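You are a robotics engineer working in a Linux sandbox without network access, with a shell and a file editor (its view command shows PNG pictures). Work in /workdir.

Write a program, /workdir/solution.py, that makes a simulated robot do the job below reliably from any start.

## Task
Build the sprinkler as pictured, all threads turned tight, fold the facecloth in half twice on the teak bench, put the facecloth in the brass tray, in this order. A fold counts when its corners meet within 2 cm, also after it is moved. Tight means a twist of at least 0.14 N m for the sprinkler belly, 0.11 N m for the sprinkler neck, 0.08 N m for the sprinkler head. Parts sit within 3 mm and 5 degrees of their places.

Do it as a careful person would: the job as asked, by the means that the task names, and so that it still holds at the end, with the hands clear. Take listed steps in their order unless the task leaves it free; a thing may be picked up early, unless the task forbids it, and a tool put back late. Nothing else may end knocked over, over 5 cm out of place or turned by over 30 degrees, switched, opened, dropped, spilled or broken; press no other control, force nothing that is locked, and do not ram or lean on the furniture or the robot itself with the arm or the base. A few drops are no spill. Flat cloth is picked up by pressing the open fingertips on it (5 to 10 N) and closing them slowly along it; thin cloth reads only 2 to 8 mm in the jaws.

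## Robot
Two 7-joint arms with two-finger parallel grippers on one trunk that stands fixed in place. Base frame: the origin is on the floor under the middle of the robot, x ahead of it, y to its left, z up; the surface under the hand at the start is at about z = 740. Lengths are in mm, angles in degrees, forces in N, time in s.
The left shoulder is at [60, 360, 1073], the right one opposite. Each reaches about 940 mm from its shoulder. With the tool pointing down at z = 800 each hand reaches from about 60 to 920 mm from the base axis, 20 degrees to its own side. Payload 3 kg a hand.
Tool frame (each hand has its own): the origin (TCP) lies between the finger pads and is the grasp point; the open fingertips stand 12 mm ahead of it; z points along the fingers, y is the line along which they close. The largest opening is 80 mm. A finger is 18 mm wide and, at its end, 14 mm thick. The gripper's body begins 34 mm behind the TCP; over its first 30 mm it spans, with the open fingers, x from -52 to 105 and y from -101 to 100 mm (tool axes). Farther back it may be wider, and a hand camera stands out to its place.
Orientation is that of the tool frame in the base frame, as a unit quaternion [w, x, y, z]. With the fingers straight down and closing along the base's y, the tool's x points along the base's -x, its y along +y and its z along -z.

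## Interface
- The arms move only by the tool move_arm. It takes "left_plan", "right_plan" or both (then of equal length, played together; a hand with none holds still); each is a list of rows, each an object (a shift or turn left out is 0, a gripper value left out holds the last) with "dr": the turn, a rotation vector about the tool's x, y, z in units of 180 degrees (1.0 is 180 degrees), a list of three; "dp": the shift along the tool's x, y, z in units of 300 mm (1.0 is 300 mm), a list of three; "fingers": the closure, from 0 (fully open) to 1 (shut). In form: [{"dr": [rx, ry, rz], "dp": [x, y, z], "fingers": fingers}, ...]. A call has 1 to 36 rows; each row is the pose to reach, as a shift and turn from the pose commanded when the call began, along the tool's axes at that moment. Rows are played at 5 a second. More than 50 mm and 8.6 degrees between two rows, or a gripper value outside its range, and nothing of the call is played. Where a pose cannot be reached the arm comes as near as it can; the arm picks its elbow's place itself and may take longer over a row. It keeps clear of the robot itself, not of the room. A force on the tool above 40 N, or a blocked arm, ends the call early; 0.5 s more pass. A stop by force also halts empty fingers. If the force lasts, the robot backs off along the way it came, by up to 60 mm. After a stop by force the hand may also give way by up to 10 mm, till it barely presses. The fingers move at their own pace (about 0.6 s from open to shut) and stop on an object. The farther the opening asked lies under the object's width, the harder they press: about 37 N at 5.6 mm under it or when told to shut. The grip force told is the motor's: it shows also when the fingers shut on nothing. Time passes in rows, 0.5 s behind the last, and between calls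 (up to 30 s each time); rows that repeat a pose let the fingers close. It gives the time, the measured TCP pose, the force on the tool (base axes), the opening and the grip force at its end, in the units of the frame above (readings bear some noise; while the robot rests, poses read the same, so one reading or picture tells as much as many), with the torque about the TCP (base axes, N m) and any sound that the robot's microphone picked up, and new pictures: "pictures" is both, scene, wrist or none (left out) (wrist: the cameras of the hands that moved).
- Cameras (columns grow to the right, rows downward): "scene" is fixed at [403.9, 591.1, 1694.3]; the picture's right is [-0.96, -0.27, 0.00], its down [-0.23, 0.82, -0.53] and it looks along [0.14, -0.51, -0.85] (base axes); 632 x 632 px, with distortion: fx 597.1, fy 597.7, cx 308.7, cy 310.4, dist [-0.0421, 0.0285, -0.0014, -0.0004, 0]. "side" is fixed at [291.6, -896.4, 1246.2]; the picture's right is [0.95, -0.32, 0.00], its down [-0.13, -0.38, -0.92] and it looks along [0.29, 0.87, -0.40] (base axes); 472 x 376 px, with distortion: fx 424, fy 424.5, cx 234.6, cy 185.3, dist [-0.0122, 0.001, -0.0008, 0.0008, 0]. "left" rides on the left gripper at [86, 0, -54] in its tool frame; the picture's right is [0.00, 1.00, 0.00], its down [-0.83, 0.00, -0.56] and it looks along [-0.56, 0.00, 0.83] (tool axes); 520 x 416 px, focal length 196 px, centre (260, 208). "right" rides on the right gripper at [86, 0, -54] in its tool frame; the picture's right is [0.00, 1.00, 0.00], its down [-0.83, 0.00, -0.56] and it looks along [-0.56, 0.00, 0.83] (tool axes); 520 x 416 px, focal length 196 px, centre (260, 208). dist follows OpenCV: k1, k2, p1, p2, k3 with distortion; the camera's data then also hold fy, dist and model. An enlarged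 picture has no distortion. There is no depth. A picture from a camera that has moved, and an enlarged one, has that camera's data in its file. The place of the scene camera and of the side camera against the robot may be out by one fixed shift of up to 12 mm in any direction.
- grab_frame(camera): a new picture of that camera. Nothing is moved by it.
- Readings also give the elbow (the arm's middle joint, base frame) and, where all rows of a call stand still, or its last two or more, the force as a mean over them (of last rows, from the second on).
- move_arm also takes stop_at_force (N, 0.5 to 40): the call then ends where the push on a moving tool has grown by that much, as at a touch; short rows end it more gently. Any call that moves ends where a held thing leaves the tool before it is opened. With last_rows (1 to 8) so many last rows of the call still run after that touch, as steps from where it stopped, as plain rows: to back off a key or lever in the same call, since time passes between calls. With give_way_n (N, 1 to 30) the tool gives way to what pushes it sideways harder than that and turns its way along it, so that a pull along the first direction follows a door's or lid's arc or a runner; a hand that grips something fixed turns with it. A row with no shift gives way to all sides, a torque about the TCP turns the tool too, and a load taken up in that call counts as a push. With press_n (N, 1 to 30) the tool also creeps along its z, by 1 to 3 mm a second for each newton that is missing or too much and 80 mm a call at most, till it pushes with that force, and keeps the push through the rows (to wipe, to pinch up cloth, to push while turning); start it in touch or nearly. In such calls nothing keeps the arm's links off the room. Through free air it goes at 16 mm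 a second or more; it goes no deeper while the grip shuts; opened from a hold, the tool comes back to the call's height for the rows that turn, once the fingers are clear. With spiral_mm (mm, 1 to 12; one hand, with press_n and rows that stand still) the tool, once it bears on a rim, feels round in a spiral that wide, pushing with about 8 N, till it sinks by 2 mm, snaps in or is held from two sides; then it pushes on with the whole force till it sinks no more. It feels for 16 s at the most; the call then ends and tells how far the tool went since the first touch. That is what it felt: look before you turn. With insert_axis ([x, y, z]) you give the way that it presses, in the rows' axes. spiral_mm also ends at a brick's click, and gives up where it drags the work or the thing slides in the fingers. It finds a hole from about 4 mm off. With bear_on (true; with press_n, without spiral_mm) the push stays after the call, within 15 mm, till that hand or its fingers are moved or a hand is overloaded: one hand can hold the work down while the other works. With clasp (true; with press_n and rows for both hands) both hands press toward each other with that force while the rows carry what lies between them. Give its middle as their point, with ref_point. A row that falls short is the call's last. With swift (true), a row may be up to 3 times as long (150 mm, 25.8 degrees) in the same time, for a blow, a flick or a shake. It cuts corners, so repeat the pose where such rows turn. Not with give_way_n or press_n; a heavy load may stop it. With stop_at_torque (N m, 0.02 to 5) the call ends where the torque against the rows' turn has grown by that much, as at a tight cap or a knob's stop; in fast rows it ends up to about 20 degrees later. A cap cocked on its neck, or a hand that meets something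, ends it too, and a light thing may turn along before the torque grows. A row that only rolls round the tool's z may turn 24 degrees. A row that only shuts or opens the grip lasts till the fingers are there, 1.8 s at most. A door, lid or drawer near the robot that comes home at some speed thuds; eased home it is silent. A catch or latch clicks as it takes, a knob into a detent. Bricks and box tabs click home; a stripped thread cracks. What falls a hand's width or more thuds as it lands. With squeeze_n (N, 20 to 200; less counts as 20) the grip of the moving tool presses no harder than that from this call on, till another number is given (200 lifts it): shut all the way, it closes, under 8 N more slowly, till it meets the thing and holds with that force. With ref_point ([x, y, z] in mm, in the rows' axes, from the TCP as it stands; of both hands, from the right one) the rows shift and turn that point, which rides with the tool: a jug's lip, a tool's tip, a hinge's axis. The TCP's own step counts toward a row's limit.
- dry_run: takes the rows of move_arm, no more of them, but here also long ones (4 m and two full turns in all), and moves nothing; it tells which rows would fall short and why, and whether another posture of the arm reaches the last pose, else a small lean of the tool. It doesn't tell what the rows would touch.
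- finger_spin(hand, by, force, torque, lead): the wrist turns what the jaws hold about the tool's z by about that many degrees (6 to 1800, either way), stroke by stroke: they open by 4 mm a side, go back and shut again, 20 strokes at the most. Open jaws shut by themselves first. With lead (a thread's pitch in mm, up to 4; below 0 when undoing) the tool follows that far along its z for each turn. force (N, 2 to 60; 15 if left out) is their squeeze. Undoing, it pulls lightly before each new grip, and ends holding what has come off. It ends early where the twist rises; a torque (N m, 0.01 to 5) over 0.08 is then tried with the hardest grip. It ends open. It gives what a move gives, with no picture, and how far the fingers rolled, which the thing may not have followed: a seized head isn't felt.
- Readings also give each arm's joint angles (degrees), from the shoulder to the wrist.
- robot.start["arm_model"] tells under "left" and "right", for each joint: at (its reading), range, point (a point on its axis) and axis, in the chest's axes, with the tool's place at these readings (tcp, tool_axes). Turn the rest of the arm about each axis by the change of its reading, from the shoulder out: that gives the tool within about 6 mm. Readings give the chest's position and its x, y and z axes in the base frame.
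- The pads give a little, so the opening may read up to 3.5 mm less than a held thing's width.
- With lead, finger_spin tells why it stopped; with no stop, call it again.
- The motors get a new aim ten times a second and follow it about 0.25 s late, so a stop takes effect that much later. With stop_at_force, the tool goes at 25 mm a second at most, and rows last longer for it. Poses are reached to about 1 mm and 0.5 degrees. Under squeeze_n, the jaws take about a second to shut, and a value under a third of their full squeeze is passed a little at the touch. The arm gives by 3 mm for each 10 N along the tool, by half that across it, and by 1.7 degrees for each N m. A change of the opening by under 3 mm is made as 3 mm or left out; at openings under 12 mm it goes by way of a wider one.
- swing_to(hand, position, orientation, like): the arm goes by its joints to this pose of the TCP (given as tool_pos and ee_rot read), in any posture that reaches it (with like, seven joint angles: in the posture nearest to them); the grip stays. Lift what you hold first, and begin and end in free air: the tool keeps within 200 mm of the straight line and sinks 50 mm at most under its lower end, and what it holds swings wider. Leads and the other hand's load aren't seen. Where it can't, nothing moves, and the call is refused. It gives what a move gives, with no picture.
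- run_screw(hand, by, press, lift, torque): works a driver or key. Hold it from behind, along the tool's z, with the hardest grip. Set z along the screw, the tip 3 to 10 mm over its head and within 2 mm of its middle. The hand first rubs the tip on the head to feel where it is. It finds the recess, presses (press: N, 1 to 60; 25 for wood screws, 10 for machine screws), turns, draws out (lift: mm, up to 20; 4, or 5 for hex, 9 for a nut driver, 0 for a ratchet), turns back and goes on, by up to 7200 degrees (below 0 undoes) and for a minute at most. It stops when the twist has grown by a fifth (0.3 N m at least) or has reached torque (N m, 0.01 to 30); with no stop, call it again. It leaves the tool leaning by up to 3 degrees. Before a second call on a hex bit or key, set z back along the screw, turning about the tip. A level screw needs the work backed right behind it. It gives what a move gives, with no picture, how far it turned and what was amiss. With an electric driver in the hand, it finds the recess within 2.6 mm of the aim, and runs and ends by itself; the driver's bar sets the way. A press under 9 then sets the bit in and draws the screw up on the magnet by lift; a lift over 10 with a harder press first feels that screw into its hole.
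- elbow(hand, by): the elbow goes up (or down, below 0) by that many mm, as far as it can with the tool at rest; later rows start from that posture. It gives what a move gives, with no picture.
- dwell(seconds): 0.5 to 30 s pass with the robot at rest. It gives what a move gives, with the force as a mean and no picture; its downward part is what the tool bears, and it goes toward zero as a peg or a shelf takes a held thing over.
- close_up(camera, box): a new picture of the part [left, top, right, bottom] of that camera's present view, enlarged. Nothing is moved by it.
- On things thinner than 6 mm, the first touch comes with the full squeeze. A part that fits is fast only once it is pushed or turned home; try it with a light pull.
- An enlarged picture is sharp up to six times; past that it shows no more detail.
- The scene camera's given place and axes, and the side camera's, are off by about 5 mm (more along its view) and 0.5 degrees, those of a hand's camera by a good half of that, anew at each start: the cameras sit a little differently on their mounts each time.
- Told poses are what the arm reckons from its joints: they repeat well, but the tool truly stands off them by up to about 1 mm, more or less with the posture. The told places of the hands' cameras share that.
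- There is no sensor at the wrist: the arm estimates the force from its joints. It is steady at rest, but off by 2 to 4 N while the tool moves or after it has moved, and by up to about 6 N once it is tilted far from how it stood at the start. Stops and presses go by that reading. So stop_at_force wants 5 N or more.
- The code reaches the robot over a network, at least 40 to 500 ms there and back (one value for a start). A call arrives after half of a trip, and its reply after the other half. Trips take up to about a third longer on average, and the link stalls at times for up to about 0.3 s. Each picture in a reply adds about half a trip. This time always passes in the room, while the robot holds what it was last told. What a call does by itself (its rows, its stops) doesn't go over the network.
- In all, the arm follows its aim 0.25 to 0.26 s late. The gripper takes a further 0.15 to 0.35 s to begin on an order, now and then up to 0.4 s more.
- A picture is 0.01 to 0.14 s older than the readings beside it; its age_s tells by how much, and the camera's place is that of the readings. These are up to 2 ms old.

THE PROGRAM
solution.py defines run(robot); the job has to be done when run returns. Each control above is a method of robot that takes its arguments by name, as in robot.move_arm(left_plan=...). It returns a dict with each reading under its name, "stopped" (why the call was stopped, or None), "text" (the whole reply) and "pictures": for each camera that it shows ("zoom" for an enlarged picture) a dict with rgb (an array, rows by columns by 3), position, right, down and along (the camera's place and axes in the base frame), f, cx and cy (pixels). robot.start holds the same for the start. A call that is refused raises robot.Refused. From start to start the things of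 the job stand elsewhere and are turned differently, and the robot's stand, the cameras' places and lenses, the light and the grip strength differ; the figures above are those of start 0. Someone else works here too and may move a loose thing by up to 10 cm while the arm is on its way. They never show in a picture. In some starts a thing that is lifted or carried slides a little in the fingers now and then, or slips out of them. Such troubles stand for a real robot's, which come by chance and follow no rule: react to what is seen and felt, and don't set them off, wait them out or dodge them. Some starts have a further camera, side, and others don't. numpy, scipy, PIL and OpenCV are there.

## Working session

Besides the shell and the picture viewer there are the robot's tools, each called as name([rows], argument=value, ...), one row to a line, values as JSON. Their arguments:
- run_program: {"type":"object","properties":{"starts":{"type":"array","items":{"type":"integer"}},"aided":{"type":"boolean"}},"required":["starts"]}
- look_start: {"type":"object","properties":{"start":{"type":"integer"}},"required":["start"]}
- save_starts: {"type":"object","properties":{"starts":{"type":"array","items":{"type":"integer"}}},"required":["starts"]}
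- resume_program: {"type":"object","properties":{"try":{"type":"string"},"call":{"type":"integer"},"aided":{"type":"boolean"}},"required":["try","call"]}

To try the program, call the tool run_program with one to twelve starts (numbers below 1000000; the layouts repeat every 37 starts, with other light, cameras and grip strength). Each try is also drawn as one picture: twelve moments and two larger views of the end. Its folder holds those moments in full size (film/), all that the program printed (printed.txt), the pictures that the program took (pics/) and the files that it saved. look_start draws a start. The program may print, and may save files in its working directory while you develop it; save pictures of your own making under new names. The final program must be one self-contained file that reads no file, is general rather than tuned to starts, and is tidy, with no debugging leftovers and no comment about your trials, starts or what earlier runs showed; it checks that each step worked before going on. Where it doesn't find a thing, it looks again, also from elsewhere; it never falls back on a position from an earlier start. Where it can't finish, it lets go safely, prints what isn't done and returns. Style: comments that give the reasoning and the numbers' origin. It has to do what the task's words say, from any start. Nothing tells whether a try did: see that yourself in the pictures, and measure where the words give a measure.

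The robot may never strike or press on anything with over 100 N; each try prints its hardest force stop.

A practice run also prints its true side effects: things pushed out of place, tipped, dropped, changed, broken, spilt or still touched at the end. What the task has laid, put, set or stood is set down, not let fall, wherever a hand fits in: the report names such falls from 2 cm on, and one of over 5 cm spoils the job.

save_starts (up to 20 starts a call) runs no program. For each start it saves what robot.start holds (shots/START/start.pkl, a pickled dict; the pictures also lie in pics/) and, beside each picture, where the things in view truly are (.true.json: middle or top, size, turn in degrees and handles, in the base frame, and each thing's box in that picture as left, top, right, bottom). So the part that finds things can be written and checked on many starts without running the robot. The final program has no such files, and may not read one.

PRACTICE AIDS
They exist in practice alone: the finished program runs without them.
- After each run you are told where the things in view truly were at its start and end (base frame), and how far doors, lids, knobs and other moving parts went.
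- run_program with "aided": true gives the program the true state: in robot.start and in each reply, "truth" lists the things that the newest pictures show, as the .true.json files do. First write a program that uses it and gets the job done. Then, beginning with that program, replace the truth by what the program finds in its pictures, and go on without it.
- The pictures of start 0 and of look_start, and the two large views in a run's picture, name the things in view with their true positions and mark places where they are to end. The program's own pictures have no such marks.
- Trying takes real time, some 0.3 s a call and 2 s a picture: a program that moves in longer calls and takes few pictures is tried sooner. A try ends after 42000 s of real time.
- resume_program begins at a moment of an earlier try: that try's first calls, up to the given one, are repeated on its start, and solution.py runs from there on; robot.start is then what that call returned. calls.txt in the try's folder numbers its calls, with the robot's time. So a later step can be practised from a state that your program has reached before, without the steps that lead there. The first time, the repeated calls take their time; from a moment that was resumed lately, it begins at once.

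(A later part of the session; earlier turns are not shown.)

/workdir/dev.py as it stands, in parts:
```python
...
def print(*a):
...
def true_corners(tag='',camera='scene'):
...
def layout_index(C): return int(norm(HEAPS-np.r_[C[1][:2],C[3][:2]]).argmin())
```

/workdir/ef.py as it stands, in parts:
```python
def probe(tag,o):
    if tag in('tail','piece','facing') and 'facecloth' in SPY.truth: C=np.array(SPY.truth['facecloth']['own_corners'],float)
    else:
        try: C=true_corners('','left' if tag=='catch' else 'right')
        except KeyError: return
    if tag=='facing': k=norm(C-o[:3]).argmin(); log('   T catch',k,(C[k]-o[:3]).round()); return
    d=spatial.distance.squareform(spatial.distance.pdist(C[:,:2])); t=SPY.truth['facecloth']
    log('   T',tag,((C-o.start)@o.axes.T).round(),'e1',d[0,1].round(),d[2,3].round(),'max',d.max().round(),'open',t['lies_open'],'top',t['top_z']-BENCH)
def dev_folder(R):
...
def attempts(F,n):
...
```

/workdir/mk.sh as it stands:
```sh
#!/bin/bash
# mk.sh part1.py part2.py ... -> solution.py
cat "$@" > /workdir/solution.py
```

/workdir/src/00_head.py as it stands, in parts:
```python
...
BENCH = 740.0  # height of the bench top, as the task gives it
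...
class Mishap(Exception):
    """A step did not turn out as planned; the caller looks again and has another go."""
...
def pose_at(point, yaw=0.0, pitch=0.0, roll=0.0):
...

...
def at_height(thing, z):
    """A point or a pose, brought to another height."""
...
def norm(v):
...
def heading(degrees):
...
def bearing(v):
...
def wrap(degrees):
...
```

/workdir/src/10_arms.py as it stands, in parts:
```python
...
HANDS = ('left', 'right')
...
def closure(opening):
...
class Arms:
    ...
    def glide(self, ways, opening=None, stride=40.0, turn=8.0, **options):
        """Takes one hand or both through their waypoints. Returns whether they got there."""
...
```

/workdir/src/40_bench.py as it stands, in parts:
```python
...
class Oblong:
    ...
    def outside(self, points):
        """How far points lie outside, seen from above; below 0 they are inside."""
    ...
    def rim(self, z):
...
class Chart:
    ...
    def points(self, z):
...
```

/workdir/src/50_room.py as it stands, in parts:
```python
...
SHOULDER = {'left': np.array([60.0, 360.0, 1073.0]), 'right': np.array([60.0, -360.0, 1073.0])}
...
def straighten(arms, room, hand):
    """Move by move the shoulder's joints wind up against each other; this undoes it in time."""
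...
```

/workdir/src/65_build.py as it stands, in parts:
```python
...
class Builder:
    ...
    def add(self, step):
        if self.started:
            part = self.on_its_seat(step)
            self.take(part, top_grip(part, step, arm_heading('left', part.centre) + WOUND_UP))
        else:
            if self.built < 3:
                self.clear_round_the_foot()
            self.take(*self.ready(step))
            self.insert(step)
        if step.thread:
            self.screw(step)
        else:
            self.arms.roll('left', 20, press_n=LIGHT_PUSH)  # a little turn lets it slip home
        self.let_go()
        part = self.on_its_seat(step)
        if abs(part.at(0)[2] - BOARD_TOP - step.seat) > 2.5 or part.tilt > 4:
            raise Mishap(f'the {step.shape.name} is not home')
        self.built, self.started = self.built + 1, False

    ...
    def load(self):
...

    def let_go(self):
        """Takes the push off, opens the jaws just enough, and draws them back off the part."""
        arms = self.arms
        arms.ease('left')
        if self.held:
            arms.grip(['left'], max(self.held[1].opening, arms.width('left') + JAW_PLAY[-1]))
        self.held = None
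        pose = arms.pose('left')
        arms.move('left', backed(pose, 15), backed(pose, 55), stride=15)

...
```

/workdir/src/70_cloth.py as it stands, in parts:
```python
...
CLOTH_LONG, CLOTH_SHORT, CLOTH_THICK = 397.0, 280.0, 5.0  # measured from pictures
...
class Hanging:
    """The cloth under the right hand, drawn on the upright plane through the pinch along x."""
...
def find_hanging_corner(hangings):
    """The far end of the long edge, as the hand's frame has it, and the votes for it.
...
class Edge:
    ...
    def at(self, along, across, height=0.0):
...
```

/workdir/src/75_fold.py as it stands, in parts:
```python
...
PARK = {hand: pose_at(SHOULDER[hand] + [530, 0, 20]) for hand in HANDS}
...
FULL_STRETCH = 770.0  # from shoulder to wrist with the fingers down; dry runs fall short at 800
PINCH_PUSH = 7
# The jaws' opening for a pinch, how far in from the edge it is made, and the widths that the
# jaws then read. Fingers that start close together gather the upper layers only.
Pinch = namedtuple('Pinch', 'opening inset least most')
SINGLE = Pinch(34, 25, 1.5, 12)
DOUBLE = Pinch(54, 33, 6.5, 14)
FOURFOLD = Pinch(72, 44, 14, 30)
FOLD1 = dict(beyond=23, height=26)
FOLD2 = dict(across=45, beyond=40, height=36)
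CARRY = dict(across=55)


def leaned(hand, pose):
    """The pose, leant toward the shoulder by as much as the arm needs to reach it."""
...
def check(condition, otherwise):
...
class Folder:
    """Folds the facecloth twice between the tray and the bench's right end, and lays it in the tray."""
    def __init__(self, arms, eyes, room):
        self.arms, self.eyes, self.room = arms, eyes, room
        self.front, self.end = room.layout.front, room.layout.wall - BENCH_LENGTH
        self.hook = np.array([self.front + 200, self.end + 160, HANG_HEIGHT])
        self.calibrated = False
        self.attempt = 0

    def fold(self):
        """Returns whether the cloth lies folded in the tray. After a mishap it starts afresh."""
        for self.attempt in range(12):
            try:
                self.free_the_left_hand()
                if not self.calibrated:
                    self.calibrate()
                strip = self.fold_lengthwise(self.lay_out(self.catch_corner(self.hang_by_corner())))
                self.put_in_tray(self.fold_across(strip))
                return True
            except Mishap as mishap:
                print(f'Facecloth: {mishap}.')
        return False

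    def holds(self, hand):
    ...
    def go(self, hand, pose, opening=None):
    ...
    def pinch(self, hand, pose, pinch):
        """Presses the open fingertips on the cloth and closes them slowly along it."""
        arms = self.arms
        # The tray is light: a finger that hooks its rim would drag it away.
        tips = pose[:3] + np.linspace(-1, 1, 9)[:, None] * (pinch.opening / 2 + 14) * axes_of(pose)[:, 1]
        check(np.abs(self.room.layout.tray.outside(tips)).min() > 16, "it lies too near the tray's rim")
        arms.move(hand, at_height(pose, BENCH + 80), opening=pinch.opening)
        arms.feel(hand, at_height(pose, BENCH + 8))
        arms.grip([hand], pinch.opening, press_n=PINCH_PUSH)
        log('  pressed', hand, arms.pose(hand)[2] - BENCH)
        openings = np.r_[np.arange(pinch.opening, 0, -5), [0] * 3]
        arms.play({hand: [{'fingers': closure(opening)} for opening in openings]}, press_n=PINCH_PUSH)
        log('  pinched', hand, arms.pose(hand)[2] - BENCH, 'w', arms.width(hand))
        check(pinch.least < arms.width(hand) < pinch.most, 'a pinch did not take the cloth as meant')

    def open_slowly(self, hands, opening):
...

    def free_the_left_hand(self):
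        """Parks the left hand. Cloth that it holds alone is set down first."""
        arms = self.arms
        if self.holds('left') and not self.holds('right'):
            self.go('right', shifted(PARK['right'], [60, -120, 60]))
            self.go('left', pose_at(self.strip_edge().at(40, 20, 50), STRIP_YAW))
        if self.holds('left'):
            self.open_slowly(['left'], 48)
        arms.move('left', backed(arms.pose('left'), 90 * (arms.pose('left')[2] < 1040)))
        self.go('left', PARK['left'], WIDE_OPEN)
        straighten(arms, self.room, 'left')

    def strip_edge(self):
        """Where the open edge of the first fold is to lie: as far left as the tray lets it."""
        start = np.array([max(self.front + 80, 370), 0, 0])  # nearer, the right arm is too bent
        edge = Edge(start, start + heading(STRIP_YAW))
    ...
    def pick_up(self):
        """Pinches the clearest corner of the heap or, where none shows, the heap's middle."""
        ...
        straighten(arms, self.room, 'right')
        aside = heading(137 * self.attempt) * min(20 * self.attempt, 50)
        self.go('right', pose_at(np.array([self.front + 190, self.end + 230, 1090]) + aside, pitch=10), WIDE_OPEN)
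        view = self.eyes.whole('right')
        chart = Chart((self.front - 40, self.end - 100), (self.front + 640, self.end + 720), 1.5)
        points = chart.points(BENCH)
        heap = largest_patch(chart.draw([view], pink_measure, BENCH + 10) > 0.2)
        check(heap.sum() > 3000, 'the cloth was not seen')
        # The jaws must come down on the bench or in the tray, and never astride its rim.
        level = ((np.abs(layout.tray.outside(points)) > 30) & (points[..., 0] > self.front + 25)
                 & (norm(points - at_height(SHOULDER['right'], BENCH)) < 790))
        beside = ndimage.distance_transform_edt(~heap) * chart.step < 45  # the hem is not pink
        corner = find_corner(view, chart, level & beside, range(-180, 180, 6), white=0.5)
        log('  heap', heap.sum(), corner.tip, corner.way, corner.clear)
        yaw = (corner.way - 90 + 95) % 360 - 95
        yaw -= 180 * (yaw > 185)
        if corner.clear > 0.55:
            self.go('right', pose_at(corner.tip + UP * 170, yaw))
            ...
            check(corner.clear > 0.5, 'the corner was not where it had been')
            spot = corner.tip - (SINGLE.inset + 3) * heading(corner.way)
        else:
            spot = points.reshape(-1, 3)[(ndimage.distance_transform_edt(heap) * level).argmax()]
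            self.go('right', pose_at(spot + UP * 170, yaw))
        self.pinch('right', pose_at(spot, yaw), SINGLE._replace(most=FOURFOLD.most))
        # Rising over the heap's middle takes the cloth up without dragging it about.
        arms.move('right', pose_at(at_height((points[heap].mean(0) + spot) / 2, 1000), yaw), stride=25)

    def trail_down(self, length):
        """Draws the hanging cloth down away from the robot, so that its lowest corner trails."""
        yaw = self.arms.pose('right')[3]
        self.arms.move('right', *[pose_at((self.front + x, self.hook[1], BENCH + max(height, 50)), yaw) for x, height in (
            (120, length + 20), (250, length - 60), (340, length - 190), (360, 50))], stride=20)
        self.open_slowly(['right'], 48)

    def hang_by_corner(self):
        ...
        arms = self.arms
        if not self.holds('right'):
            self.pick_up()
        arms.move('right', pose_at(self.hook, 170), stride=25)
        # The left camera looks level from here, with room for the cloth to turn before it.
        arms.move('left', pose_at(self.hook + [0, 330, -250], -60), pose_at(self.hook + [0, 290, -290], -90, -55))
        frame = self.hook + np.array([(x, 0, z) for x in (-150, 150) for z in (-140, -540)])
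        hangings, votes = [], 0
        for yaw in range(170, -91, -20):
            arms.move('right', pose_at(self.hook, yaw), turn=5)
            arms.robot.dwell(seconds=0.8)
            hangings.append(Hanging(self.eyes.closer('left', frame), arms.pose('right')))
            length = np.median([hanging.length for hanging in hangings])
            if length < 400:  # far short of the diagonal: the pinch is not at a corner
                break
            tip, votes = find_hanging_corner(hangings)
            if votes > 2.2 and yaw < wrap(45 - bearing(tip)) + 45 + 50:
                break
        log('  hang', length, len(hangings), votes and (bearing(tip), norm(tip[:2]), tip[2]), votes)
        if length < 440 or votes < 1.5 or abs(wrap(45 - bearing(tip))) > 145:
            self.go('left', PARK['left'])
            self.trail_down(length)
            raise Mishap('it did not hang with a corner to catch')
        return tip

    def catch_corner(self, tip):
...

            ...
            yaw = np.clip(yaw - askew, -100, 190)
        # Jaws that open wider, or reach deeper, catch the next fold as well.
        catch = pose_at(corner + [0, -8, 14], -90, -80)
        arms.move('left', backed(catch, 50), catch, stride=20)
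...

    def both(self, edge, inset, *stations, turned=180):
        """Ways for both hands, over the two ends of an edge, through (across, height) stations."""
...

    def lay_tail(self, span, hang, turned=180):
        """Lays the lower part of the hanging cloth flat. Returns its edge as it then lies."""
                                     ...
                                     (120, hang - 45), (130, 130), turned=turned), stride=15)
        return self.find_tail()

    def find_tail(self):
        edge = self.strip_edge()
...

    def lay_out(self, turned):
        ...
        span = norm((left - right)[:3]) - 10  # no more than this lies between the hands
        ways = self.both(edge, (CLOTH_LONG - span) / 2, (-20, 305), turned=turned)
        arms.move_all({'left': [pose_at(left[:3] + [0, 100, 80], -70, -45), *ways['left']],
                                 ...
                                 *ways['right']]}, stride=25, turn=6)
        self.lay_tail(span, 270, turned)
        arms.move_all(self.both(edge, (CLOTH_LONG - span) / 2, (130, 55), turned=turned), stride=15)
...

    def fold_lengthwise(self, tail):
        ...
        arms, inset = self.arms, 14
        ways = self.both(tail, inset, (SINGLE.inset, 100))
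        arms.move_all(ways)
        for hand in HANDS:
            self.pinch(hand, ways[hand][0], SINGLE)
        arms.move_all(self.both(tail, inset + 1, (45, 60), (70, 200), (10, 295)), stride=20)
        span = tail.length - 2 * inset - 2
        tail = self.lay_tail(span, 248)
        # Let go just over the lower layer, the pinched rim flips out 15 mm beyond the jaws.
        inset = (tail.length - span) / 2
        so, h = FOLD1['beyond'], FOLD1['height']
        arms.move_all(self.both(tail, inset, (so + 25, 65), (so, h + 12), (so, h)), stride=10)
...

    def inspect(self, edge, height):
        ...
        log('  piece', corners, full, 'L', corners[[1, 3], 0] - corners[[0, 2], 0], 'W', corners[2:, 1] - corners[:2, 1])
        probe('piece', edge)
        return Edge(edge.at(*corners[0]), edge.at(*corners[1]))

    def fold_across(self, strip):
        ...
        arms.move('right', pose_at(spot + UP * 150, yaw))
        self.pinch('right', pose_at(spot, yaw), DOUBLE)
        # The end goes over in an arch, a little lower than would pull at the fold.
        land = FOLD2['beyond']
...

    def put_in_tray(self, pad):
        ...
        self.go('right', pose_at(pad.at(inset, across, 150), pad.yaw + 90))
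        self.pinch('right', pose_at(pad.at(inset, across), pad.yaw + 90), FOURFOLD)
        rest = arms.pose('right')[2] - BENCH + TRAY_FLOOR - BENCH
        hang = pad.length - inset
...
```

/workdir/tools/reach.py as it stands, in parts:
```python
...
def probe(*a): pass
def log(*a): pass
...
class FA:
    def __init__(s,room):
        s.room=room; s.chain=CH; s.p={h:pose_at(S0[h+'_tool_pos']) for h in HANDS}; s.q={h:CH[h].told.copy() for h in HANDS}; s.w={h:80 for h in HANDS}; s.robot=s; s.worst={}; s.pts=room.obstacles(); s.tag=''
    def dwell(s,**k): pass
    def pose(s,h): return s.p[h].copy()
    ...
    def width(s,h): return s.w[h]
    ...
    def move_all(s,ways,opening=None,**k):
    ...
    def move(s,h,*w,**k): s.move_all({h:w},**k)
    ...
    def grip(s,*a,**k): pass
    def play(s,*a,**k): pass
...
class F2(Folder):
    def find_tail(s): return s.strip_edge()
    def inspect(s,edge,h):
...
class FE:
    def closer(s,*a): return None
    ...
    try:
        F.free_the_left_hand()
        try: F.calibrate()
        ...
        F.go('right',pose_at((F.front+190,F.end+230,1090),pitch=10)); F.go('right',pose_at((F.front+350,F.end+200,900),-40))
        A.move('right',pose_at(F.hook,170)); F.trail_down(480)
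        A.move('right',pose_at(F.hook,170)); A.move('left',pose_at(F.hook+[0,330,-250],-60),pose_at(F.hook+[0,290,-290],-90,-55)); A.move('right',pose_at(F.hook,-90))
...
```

View /workdir/v/a.png

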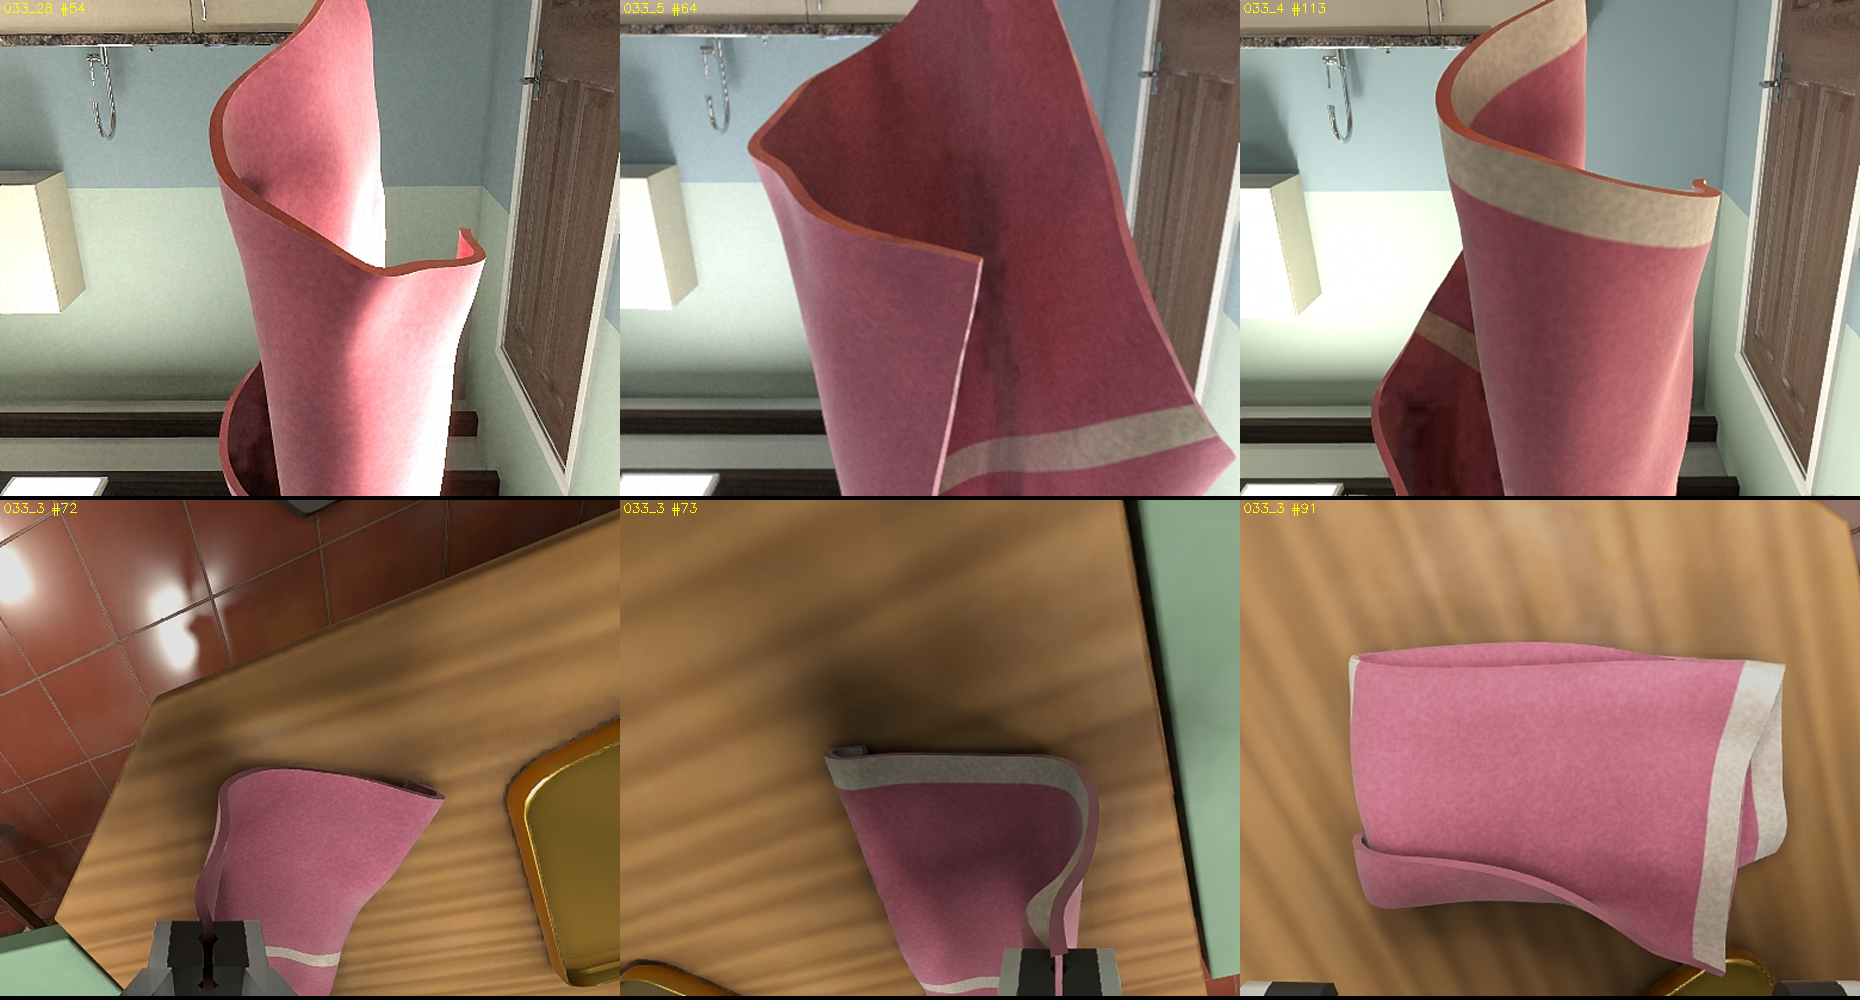

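```bash
cd /workdir && python3 - <<'EOF'
import pickle
for d,a,b in(('033_start3',64,71),('033_start24',64,70),('033_start25',62,68),('032_start23',85,91),('030_start35',68,74)):
    st,mv=pickle.load(open(f'runs/{d}/moves.pkl','rb')); print(d)
    for n,name,kw,r in mv:
        if a<=n<=b: print(' ',n,'%.1f'%r['time_s'],{k[:5]:([round(80*(1-x['fingers'])) for x in v if 'fingers' in x] if 'plan' in k else v) for k,v in kw.items()},'L',r['left_grip_width'],r['left_finger_force'],'R',r['right_grip_width'],r['right_finger_force'],(r['stopped'] or '')[:30])
st,mv=pickle.load(open('runs/033_start3/moves.pkl','rb'))
print([r['text'] for n,_,_,r in mv if n==65][0][:300])
EOF
```

```text
033_start3
  64 115.2 {'left_': [34, 34, 34], 'press': 7} L 34.1 0.1 R 34.4 0.1 
  65 118.3 {'left_': [34, 29, 24, 19, 14, 9, 4, 0, 0, 0], 'press': 7} L 9.9 20.4 R 34.4 0.1 
  66 120.0 {'right': [34]} L 9.9 21.1 R 34.4 0.1 
  67 123.7 {'right': [], 'stop_': 6} L 3.1 6.2 R 24.8 0.4 stopped in row 15 (right hand)
  68 125.0 {'right': [34, 34, 34], 'press': 7} L 3.1 6.4 R 33.2 0.0 
  69 133.0 {'right': [34, 29, 24, 19, 14, 9, 4, 0, 0, 0], 'press': 7} L 3.1 6.3 R 5.3 4.6 
  70 137.4 {'left_': [], 'right': []} L 3.1 5.9 R 2.2 20.7 
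  71 142.5 {'left_': [], 'right': []} L 3.1 6.1 R 2.2 21.0 
033_start24
  64 101.8 {'left_': [34, 34, 34], 'press': 7} L 34.4 0.1 R 34.0 0.0 
  65 106.9 {'left_': [34, 29, 24, 19, 14, 9, 4, 0, 0, 0], 'press': 7} L 10.0 24.4 R 34.0 0.1 
  66 107.6 {'right': [34]} L 10.0 24.9 R 34.0 0.1 
  67 111.1 {'right': [], 'stop_': 6} L 8.8 21.1 R 33.6 0.2 stopped in row 15 (right hand)
  68 112.3 {'right': [34, 34, 34], 'press': 7} L 8.8 21.3 R 34.0 0.5 
  69 116.8 {'right': [34, 29, 24, 19, 14, 9, 4, 0, 0, 0], 'press': 7} L 8.8 21.6 R 0.0 19.1 
  70 121.6 {'right': []} L 8.8 20.9 R 0.0 19.7 
033_start25
  62 100.5 {'left_': [34, 34, 34], 'press': 7} L 33.7 0.1 R 34.3 0.0 
  63 104.7 {'left_': [34, 29, 24, 19, 14, 9, 4, 0, 0, 0], 'press': 7} L 7.6 31.3 R 34.3 0.0 
  64 106.2 {'right': [34]} L 7.9 30.9 R 34.3 0.0 
  65 109.8 {'right': [], 'stop_': 6} L 7.9 31.8 R 34.3 0.0 stopped in row 15 (right hand)
  66 111.0 {'right': [34, 34, 34], 'press': 7} L 7.9 31.9 R 34.3 0.0 
  67 116.7 {'right': [34, 29, 24, 19, 14, 9, 4, 0, 0, 0], 'press': 7} L 7.9 31.8 R 0.0 27.4 
  68 121.5 {'right': []} L 7.9 31.0 R 0.0 27.4 
032_start23
  85 129.6 {'left_': [36, 36, 36], 'press': 7} L 36.0 0.5 R 36.2 0.0 
  86 142.6 {'left_': [36, 31, 26, 21, 16, 11, 6, 1, 0, 0, 0, 0, 0], 'press': 7} L 6.1 5.2 R 36.2 0.0 
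  87 144.1 {'right': [36]} L 6.1 5.2 R 36.2 0.1 
  88 147.7 {'right': [], 'stop_': 6} L 6.1 4.4 R 36.2 0.1 stopped in row 15 (right hand)
  89 148.8 {'right': [36, 36, 36], 'press': 7} L 6.1 5.0 R 36.5 0.2 
  90 163.2 {'right': [36, 31, 26, 21, 16, 11, 6, 1, 0, 0, 0, 0, 0], 'press': 7} L 6.1 4.9 R 5.8 4.2 
  91 167.4 {'left_': [], 'right': []} L 4.3 21.5 R 5.5 3.8 
030_start35
  68 121.5 {'left_': [36, 36, 36], 'press': 7} L 35.5 0.0 R 36.2 0.1 
  69 129.7 {'left_': [36, 31, 26, 21, 15, 10, 5, 0, 0, 0, 0, 0], 'press': 7} L 4.8 7.4 R 36.2 0.1 
  70 130.6 {'right': [36]} L 4.8 6.6 R 36.2 0.1 
  71 133.6 {'right': [], 'stop_': 6} L 4.8 5.4 R 36.5 0.9 stopped in row 11 (right hand)
  72 134.9 {'right': [36, 36, 36], 'press': 7} L 4.8 5.6 R 36.5 0.1 
  73 144.2 {'right': [36, 31, 26, 21, 15, 10, 5, 0, 0, 0, 0, 0], 'press': 7} L 4.8 5.6 R 6.0 5.0 
  74 147.2 {'left_': [], 'right': []} L 4.6 5.0 R 5.8 5.0 
time_s: 118.3
left_tool_pos: [419.3, -288.6, 758.2]
left_ee_rot: [0.0, 0.177, 0.984, -0.001]
left_contact_force: [-4.0, -0.5, 6.4]
left_mean force: [-1.69, -0.83, 6.94]
left_ft_torque: [-0.14, -0.45, -0.13]
left_grip_width: 9.9
left_finger_force: 20.4
left_joint angles: [71.4, 60.6, -14.5, 72.6, 17.
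```

```bash
cd /workdir && python3 - <<'EOF'
import re
p='src/75_fold.py'; s=open(p).read()
def rep(a,b):
    global s
    assert s.count(a)==1,(s.count(a),a); s=s.replace(a,b)
rep('''PINCH_PUSH = 7
''','')
rep('''Pinch = namedtuple('Pinch', 'opening inset least most')
SINGLE = Pinch(34, 25, 1.5, 12)
DOUBLE = Pinch(54, 33, 6.5, 14)
FOURFOLD = Pinch(72, 44, 14, 30)
FOLD1 = dict(beyond=23, height=26)
FOLD2 = dict(across=45, beyond=40, height=36)
CARRY = dict(across=55)
''','''Pinch = namedtuple('Pinch', 'opening inset push least most')
SINGLE = Pinch(36, 18, 7, 1.5, 9)
DOUBLE = Pinch(56, 42, 10, 6.5, 14)
FOURFOLD = Pinch(72, 44, 10, 14, 30)
FOLD1 = dict(beyond=17, height=26)
FOLD2 = dict(across=30, beyond=57, height=36, roll=0)
CARRY = dict(across=40, roll=0)
''')
rep("arms.grip([hand], pinch.opening, press_n=PINCH_PUSH)","arms.grip([hand], pinch.opening, press_n=pinch.push)")
rep('''        openings = np.r_[np.arange(pinch.opening, 0, -5), [0] * 3]
        arms.play({hand: [{'fingers': closure(opening)} for opening in openings]}, press_n=PINCH_PUSH)
        log('  pinched', hand, arms.pose(hand)[2] - BENCH, 'w', arms.width(hand))
        check(pinch.least < arms.width(hand) < pinch.most, 'a pinch did not take the cloth as meant')
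''','''        openings = np.r_[np.linspace(pinch.opening, 0, pinch.opening // 5 + 1), [0] * 4]
        arms.play({hand: [{'fingers': closure(opening)} for opening in openings]}, press_n=pinch.push)
        log('  pinched', hand, arms.pose(hand)[2] - BENCH, 'w', arms.width(hand), arms.reply[hand + '_finger_force'])
        return pinch.least < arms.width(hand) < pinch.most
''')
rep('''"""Presses the open fingertips on the cloth and closes them slowly along it."""''','''"""Presses the open fingertips on the cloth and closes them. Returns whether they hold it."""''')
rep('''        # The jaws must come down on the bench or in the tray, and never astride its rim.
        level = ((np.abs(layout.tray.outside(points)) > 30) & (points[..., 0] > self.front + 25)
                 & (norm(points - at_height(SHOULDER['right'], BENCH)) < 790))
''','''        # The jaws must come down within reach, on the bench or in the tray, not astride its rim.
        out = norm(points - at_height(SHOULDER['right'], BENCH))
        level = (np.abs(layout.tray.outside(points)) > 30) & (points[..., 0] > self.front + 25) & (320 < out) & (out < 790)
''')
rep('''            spot = corner.tip - (SINGLE.inset + 3) * heading(corner.way)
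''','''            # Far in, one finger may stand on a fold; far out, the tip may slide under the other.
            spot = corner.tip - (19, 26)[self.attempt % 2] * heading(corner.way)
''')
rep('''        self.pinch('right', pose_at(spot, yaw), SINGLE._replace(most=FOURFOLD.most))
''','''        check(self.pinch('right', pose_at(spot, yaw), SINGLE._replace(most=FOURFOLD.most)), 'the pinch missed it')
''')
rep('''    def trail_down(self, length):
        """Draws the hanging cloth down away from the robot, so that its lowest corner trails."""
        yaw = self.arms.pose('right')[3]
''','''    def trail_down(self):
        """Draws the hanging cloth down away from the robot, so that its lowest corner trails."""
        yaw, length = self.arms.pose('right')[3], self.hang_length
''')
rep('''        if not self.holds('right'):
            self.pick_up()
        arms.move('right', pose_at(self.hook, 170), stride=25)
''','''        self.pick_up()
        arms.move('right', pose_at(self.hook, 170), stride=25)
''')
rep('''        hangings, votes = [], 0
        for yaw in range(170, -91, -20):
            arms.move('right', pose_at(self.hook, yaw), turn=5)
            arms.robot.dwell(seconds=0.8)
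            hangings.append(Hanging(self.eyes.closer('left', frame), arms.pose('right')))
            length = np.median([hanging.length for hanging in hangings])
            if length < 400:  # far short of the diagonal: the pinch is not at a corner
                break
            tip, votes = find_hanging_corner(hangings)
            if votes > 2.2 and yaw < wrap(45 - bearing(tip)) + 45 + 50:
                break
        log('  hang', length, len(hangings), votes and (bearing(tip), norm(tip[:2]), tip[2]), votes)
        if length < 440 or votes < 1.5 or abs(wrap(45 - bearing(tip))) > 145:
            self.go('left', PARK['left'])
            self.trail_down(length)
            raise Mishap('it did not hang with a corner to catch')
        return tip
''','''
        def look():
            arms.robot.dwell(seconds=0.8)
            return Hanging(self.eyes.closer('left', frame), arms.pose('right'))

        hangings = [look()]
        if hangings[0].length < 410:  # far short of the diagonal: the lower end may be knotted
            log('  short', hangings[0].length)
            arms.play({'right': [{'dp': [0, 0, drop / 300]} for drop in (110, 110, 0, 0) * 4]}, swift=True)
            arms.robot.dwell(seconds=2)
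            hangings = [look()]
        self.hang_length = hangings[0].length
        log('  length', self.hang_length)
        check(self.hang_length > 410, 'it did not hang by one corner')
        for yaw in range(150, -91, -20):
            arms.move('right', pose_at(self.hook, yaw), turn=5)
            hangings.append(look())
            tip, votes = find_hanging_corner(hangings)
            if votes > 2.2 and yaw < wrap(45 - bearing(tip)) + 45 + 50:
                break
        log('  hang', len(hangings), (bearing(tip), norm(tip[:2]), tip[2]), norm(tip), votes)
        # Lower than the long edge reaches, it is a bulge in the short one that has been found.
        check(votes > 1.7 and norm(tip) < 387 and abs(wrap(45 - bearing(tip))) < 145, 'no corner stood out to be caught')
        return tip
''')
rep('''        # Jaws that open wider, or reach deeper, catch the next fold as well.
''','''        if norm(tip[:2]) < 88:  # so near the middle the flap curls sideways: turn it toward the jaws
            turn = np.clip(yaw - 30 * np.sign(flap), -100, 190) - yaw
            arms.move('right', pose_at(self.hook, yaw + turn), turn=5)
            arms.robot.dwell(seconds=2)
            corner = self.hook + Rotation.from_euler('z', turn, degrees=True).apply(corner - self.hook)
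            probe('turned', corner)
        # Jaws that open wider, or reach deeper, catch the next fold as well.
''')
a=s.index("    def lay_tail("); b=s.index("    def find_tail(")
s=s[:a]+'''    def lay_tail(self, span, *stations, turned=180):
        """Draws the hanging cloth down to the right, so that its lower edge trails and lies flat."""
        # Set down steeply, the edge would tuck under; so it is drawn on as soon as it touches.
        edge, inset = self.strip_edge(), (CLOTH_LONG - span) / 2
        self.arms.move_all(self.both(edge, inset, (-25, 305), (-25, 288), turned=turned), stride=15)
        self.arms.move_all(self.both(edge, inset, *stations, turned=turned), stride=25)

'''+s[b:]
a=s.index("        self.lay_tail(span, 270, turned)"); b=s.index("        return self.find_tail()\n\n    def fold_lengthwise")
s=s[:a]+'''        # Let go this far out, the upper part falls clear of the edge.
        self.lay_tail(span, (35, 262), (105, 220), (180, 145), (180, 55), turned=turned)
        self.open_slowly(HANDS, SINGLE.opening)
        arms.move_all(self.both(edge, (CLOTH_LONG - span) / 2, (180, 110), (90, 160), turned=turned), stride=20)
        arms.move_all(self.both(edge, 14, (90, 160)))
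'''+s[b:]
rep("ways = self.both(edge, (CLOTH_LONG - span) / 2, (-20, 305), turned=turned)","ways = self.both(edge, (CLOTH_LONG - span) / 2, (-25, 305), turned=turned)")
rep('''        ways = self.both(tail, inset, (SINGLE.inset, 100))
        arms.move_all(ways)
        for hand in HANDS:
            self.pinch(hand, ways[hand][0], SINGLE)
        arms.move_all(self.both(tail, inset + 1, (45, 60), (70, 200), (10, 295)), stride=20)
        span = tail.length - 2 * inset - 2
        tail = self.lay_tail(span, 248)
''','''        for deeper in (0, 4, 8):
            ways = self.both(tail, inset, (SINGLE.inset + deeper, 100))
            arms.move_all(ways)
            if all(self.pinch(hand, ways[hand][0], SINGLE) for hand in HANDS):
                break
            self.open_slowly(HANDS, SINGLE.opening)
            arms.move_all(self.both(tail, inset, (SINGLE.inset, 70), (70, 160)), stride=20)
            tail = self.find_tail()
        else:
            raise Mishap('the pinches missed its corners')
        arms.move_all(self.both(tail, inset + 1, (45, 60), (90, 200), (60, 305)), stride=20)
        span = tail.length - 2 * inset - 2
        probe('hung', tail)
        self.lay_tail(span, (0, 268), (60, 246), (115, 205), (130, 130))
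        tail = self.find_tail()
''')
rep("so, h = FOLD1['beyond'], FOLD1['height']","so, h = FOLD1['beyond'] + deeper, FOLD1['height']")
rep('''        self.pinch('right', pose_at(spot, yaw), DOUBLE)
''','''        check(self.pinch('right', pose_at(spot, yaw, 0, FOLD2['roll']), DOUBLE), 'the pinch missed a layer')
''')
rep('''        self.pinch('right', pose_at(pad.at(inset, across), pad.yaw + 90), FOURFOLD)
''','''        check(self.pinch('right', pose_at(pad.at(inset, across), pad.yaw + 90, 0, CARRY['roll']), FOURFOLD), 'the pinch missed a layer')
''')
rep('''        self.attempt = 0

''','''        self.attempt = 0
        self.hang_length = np.hypot(CLOTH_LONG, CLOTH_SHORT)

''')
rep('''                self.free_the_left_hand()
''','''                self.let_go()
''')
rep('''    def free_the_left_hand(self):
        """Parks the left hand. Cloth that it holds alone is set down first."""
''','''    def let_go(self):
        """Sets down what the hands hold, and parks the left one."""
''')
rep('''        straighten(arms, self.room, 'left')
''','''        straighten(arms, self.room, 'left')
        if self.holds('right'):
            arms.move('right', pose_at(self.hook, arms.pose('right')[3]), stride=25)
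            self.trail_down()
''')
rep('''        probe('piece', edge)
''','''        probe('piece', edge)
        more_views(self, edge)
''')
open(p,'w').write(s)
p='ef.py'; s=open(p).read()
rep("F.free_the_left_hand()","F.let_go()")
rep("if tag=='facing': k=","if tag in('facing','turned'): k=")
rep("'left' if tag=='catch' else 'right'","'left' if tag=='turned' else 'right'")
s+='''def more_views(F,edge):
    A=F.arms
    for al in ([30,edge.length-30] if edge.length>300 else [30]):
        p=pose_at(edge.at(al,25,110),edge.yaw+90,10)
        if A.glide({'right':[leaned('right',p)]}): F.eyes.closer('right',edge.at([al-70,al+70],[[-40],[90]]).reshape(-1,3))
'''
open(p,'w').write(s)
p='tools/reach.py'; s=open(p).read()
rep("F.free_the_left_hand()","F.let_go()"); rep("F.trail_down(480)","F.trail_down()")
rep("    def find_tail(s)","    def holds(s,h): return False\n    def pinch(s,*a): Folder.pinch(s,*a); return True\n    def find_tail(s)")
rep("s.tag=''","s.tag=''; s.reply={h+'_finger_force':0 for h in HANDS}")
open(p,'w').write(s)
EOF
grep -n "def closer" -A22 src/20_view.py; time python3 tools/reach.py 180 4,12,24,25,28,0,9,21,30
```

```text
102:    def closer(self, hand, points, tiles=1):
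103-        """An enlarged picture that holds these points, put together from tiles by tiles."""
104-        pose = self.arms.pose(hand)
105-        local = ((points - pose[:3]) @ axes_of(pose) - CAMERA_PLACE) @ CAMERA_AXES
106-        pixels = CAMERA_SIZE / 2 + CAMERA_F * local[:, :2] / np.maximum(local[:, 2:], 1.0)
107-        # Past six times a picture shows no more. Sizes of 10 by 8 keep the tiles on whole pixels.
108-        share = np.clip((np.ptp(pixels, axis=0) / CAMERA_SIZE).max(), 1 / 6, 1)
109-        tile = np.array([10, 8]) * min(np.ceil(share * 52 / tiles), 52 // tiles)
110-        corner = (pixels.min(0) + pixels.max(0) - tile * tiles) / 2
111-        corner = np.clip(corner, 0, CAMERA_SIZE - tile * tiles).round()
112-        pictures = [[self.arms.robot.close_up(
113-            camera=hand, box=[*map(float, corner + tile * (i, j)), *map(float, corner + tile * (i + 1, j + 1))]
114-        )['pictures']['zoom'] for i in range(tiles)] for j in range(tiles)]
115-        rgb = np.vstack([np.hstack([picture['rgb'] for picture in row]) for row in pictures])
116-        return View({**pictures[0][0], 'rgb': rgb}, self.mount[hand], self.arms.width(hand))
4 {'arms': (-2, 'fold_lengthwise', 364, -310, 1045, 708, -435, 1045)}
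12 {'arms': (6, 'fold_lengthwise', 364, -294, 1045, 708, -420, 1045)}
24 {'arms': (-2, 'fold_lengthwise', 458, -271, 1045, 802, -396, 1045)}
25 {'arms': (2, 'fold_lengthwise', 364, -296, 1045, 708, -421, 1045)}
28 {'arms': (1, 'fold_lengthwise', 458, -285, 1045, 802, -411, 1045)}
0 {'arms': (46, 'fold_lengthwise', 408, -236, 1045, 752, -361, 1045)}
9 {'arms': (18, 'fold_lengthwise', 458, -237, 1045, 802, -362, 1045)}
21 {}
30 {}
real	0m4.708s
user	0m4.729s
sys	0m0.092s
```

```bash
cd /workdir && sed -i 's/(45, 60), (90, 200), (60, 305)), stride=20/(45, 60), (70, 200), (15, 305)), stride=20/' src/75_fold.py && python3 tools/reach.py 180 4,12,24,25,28 && python3 tools/reach.py 0 4,12,24,25,28,0,9,21,30 && cat > e10.py <<'EOF'
STARTS=[28,5,10,11,23,35,25,3,24,34,4,16]
@guarded
def run(R):
    global DOUBLE,FOURFOLD
    i=STARTS.index(layout_index(true_corners()))
    op,ins,roll,ac=[(56,42,0,30),(68,48,0,30),(50,22,7,30),(56,42,0,60)][i%4]
    DOUBLE=Pinch(op,ins,10,3,16); FOLD2.update(across=ac,roll=roll,beyond=ins+op/2-13)
    op,ins,roll=[(80,53,0),(70,46,0),(64,29,12)][i%3]
    FOURFOLD=Pinch(op,ins,10,3,30); CARRY.update(across=40,roll=roll)
    log('V',FOLD2,DOUBLE,CARRY,FOURFOLD)
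    attempts(dev_folder(R),3)
EOF
./mk.sh src/*.py dev.py ef.py e10.py && python3 -c "import ast;ast.parse(open('solution.py').read())"
```

```text
4 {'arms': (7, 'fold_lengthwise', 379, -268, 1045, 724, -393, 1045)}
12 {'arms': (19, 'fold_lengthwise', 379, -252, 1045, 724, -378, 1045)}
24 {'arms': (19, 'lay_tail', 465, -247, 1002, 812, -373, 1002)}
25 {'arms': (14, 'fold_lengthwise', 379, -254, 1045, 724, -379, 1045)}
28 {'arms': (11, 'lay_tail', 465, -261, 1002, 812, -388, 1002)}
4 {'arms': (33, 'lay_tail', 392, -230, 1045, 739, -356, 1045), 'unwound': (0, 'put_in_tray', 590, 360, 1093, 590, -360, 1093)}
12 {'arms': (48, 'lay_out', 392, -214, 1045, 739, -340, 1045), 'unwound': (0, 'put_in_tray', 590, 360, 1093, 590, -360, 1093)}
24 {'arms': (2, 'lay_tail', 465, -247, 1002, 812, -373, 1002)}
25 {'unwound': (0, 'put_in_tray', 590, 360, 1093, 590, -360, 1093)}
28 {'arms': (-5, 'lay_tail', 465, -261, 1002, 812, -388, 1002)}
0 {'unwound': (0, 'put_in_tray', 590, 360, 1093, 590, -360, 1093)}
9 {'arms': (20, 'lay_tail', 465, -213, 1002, 812, -339, 1002)}
21 {'unwound': (0, 'put_in_tray', 590, 360, 1093, 590, -360, 1093)}
30 {'unwound': (0, 'put_in_tray', 590, 360, 1093, 590, -360, 1093)}
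```

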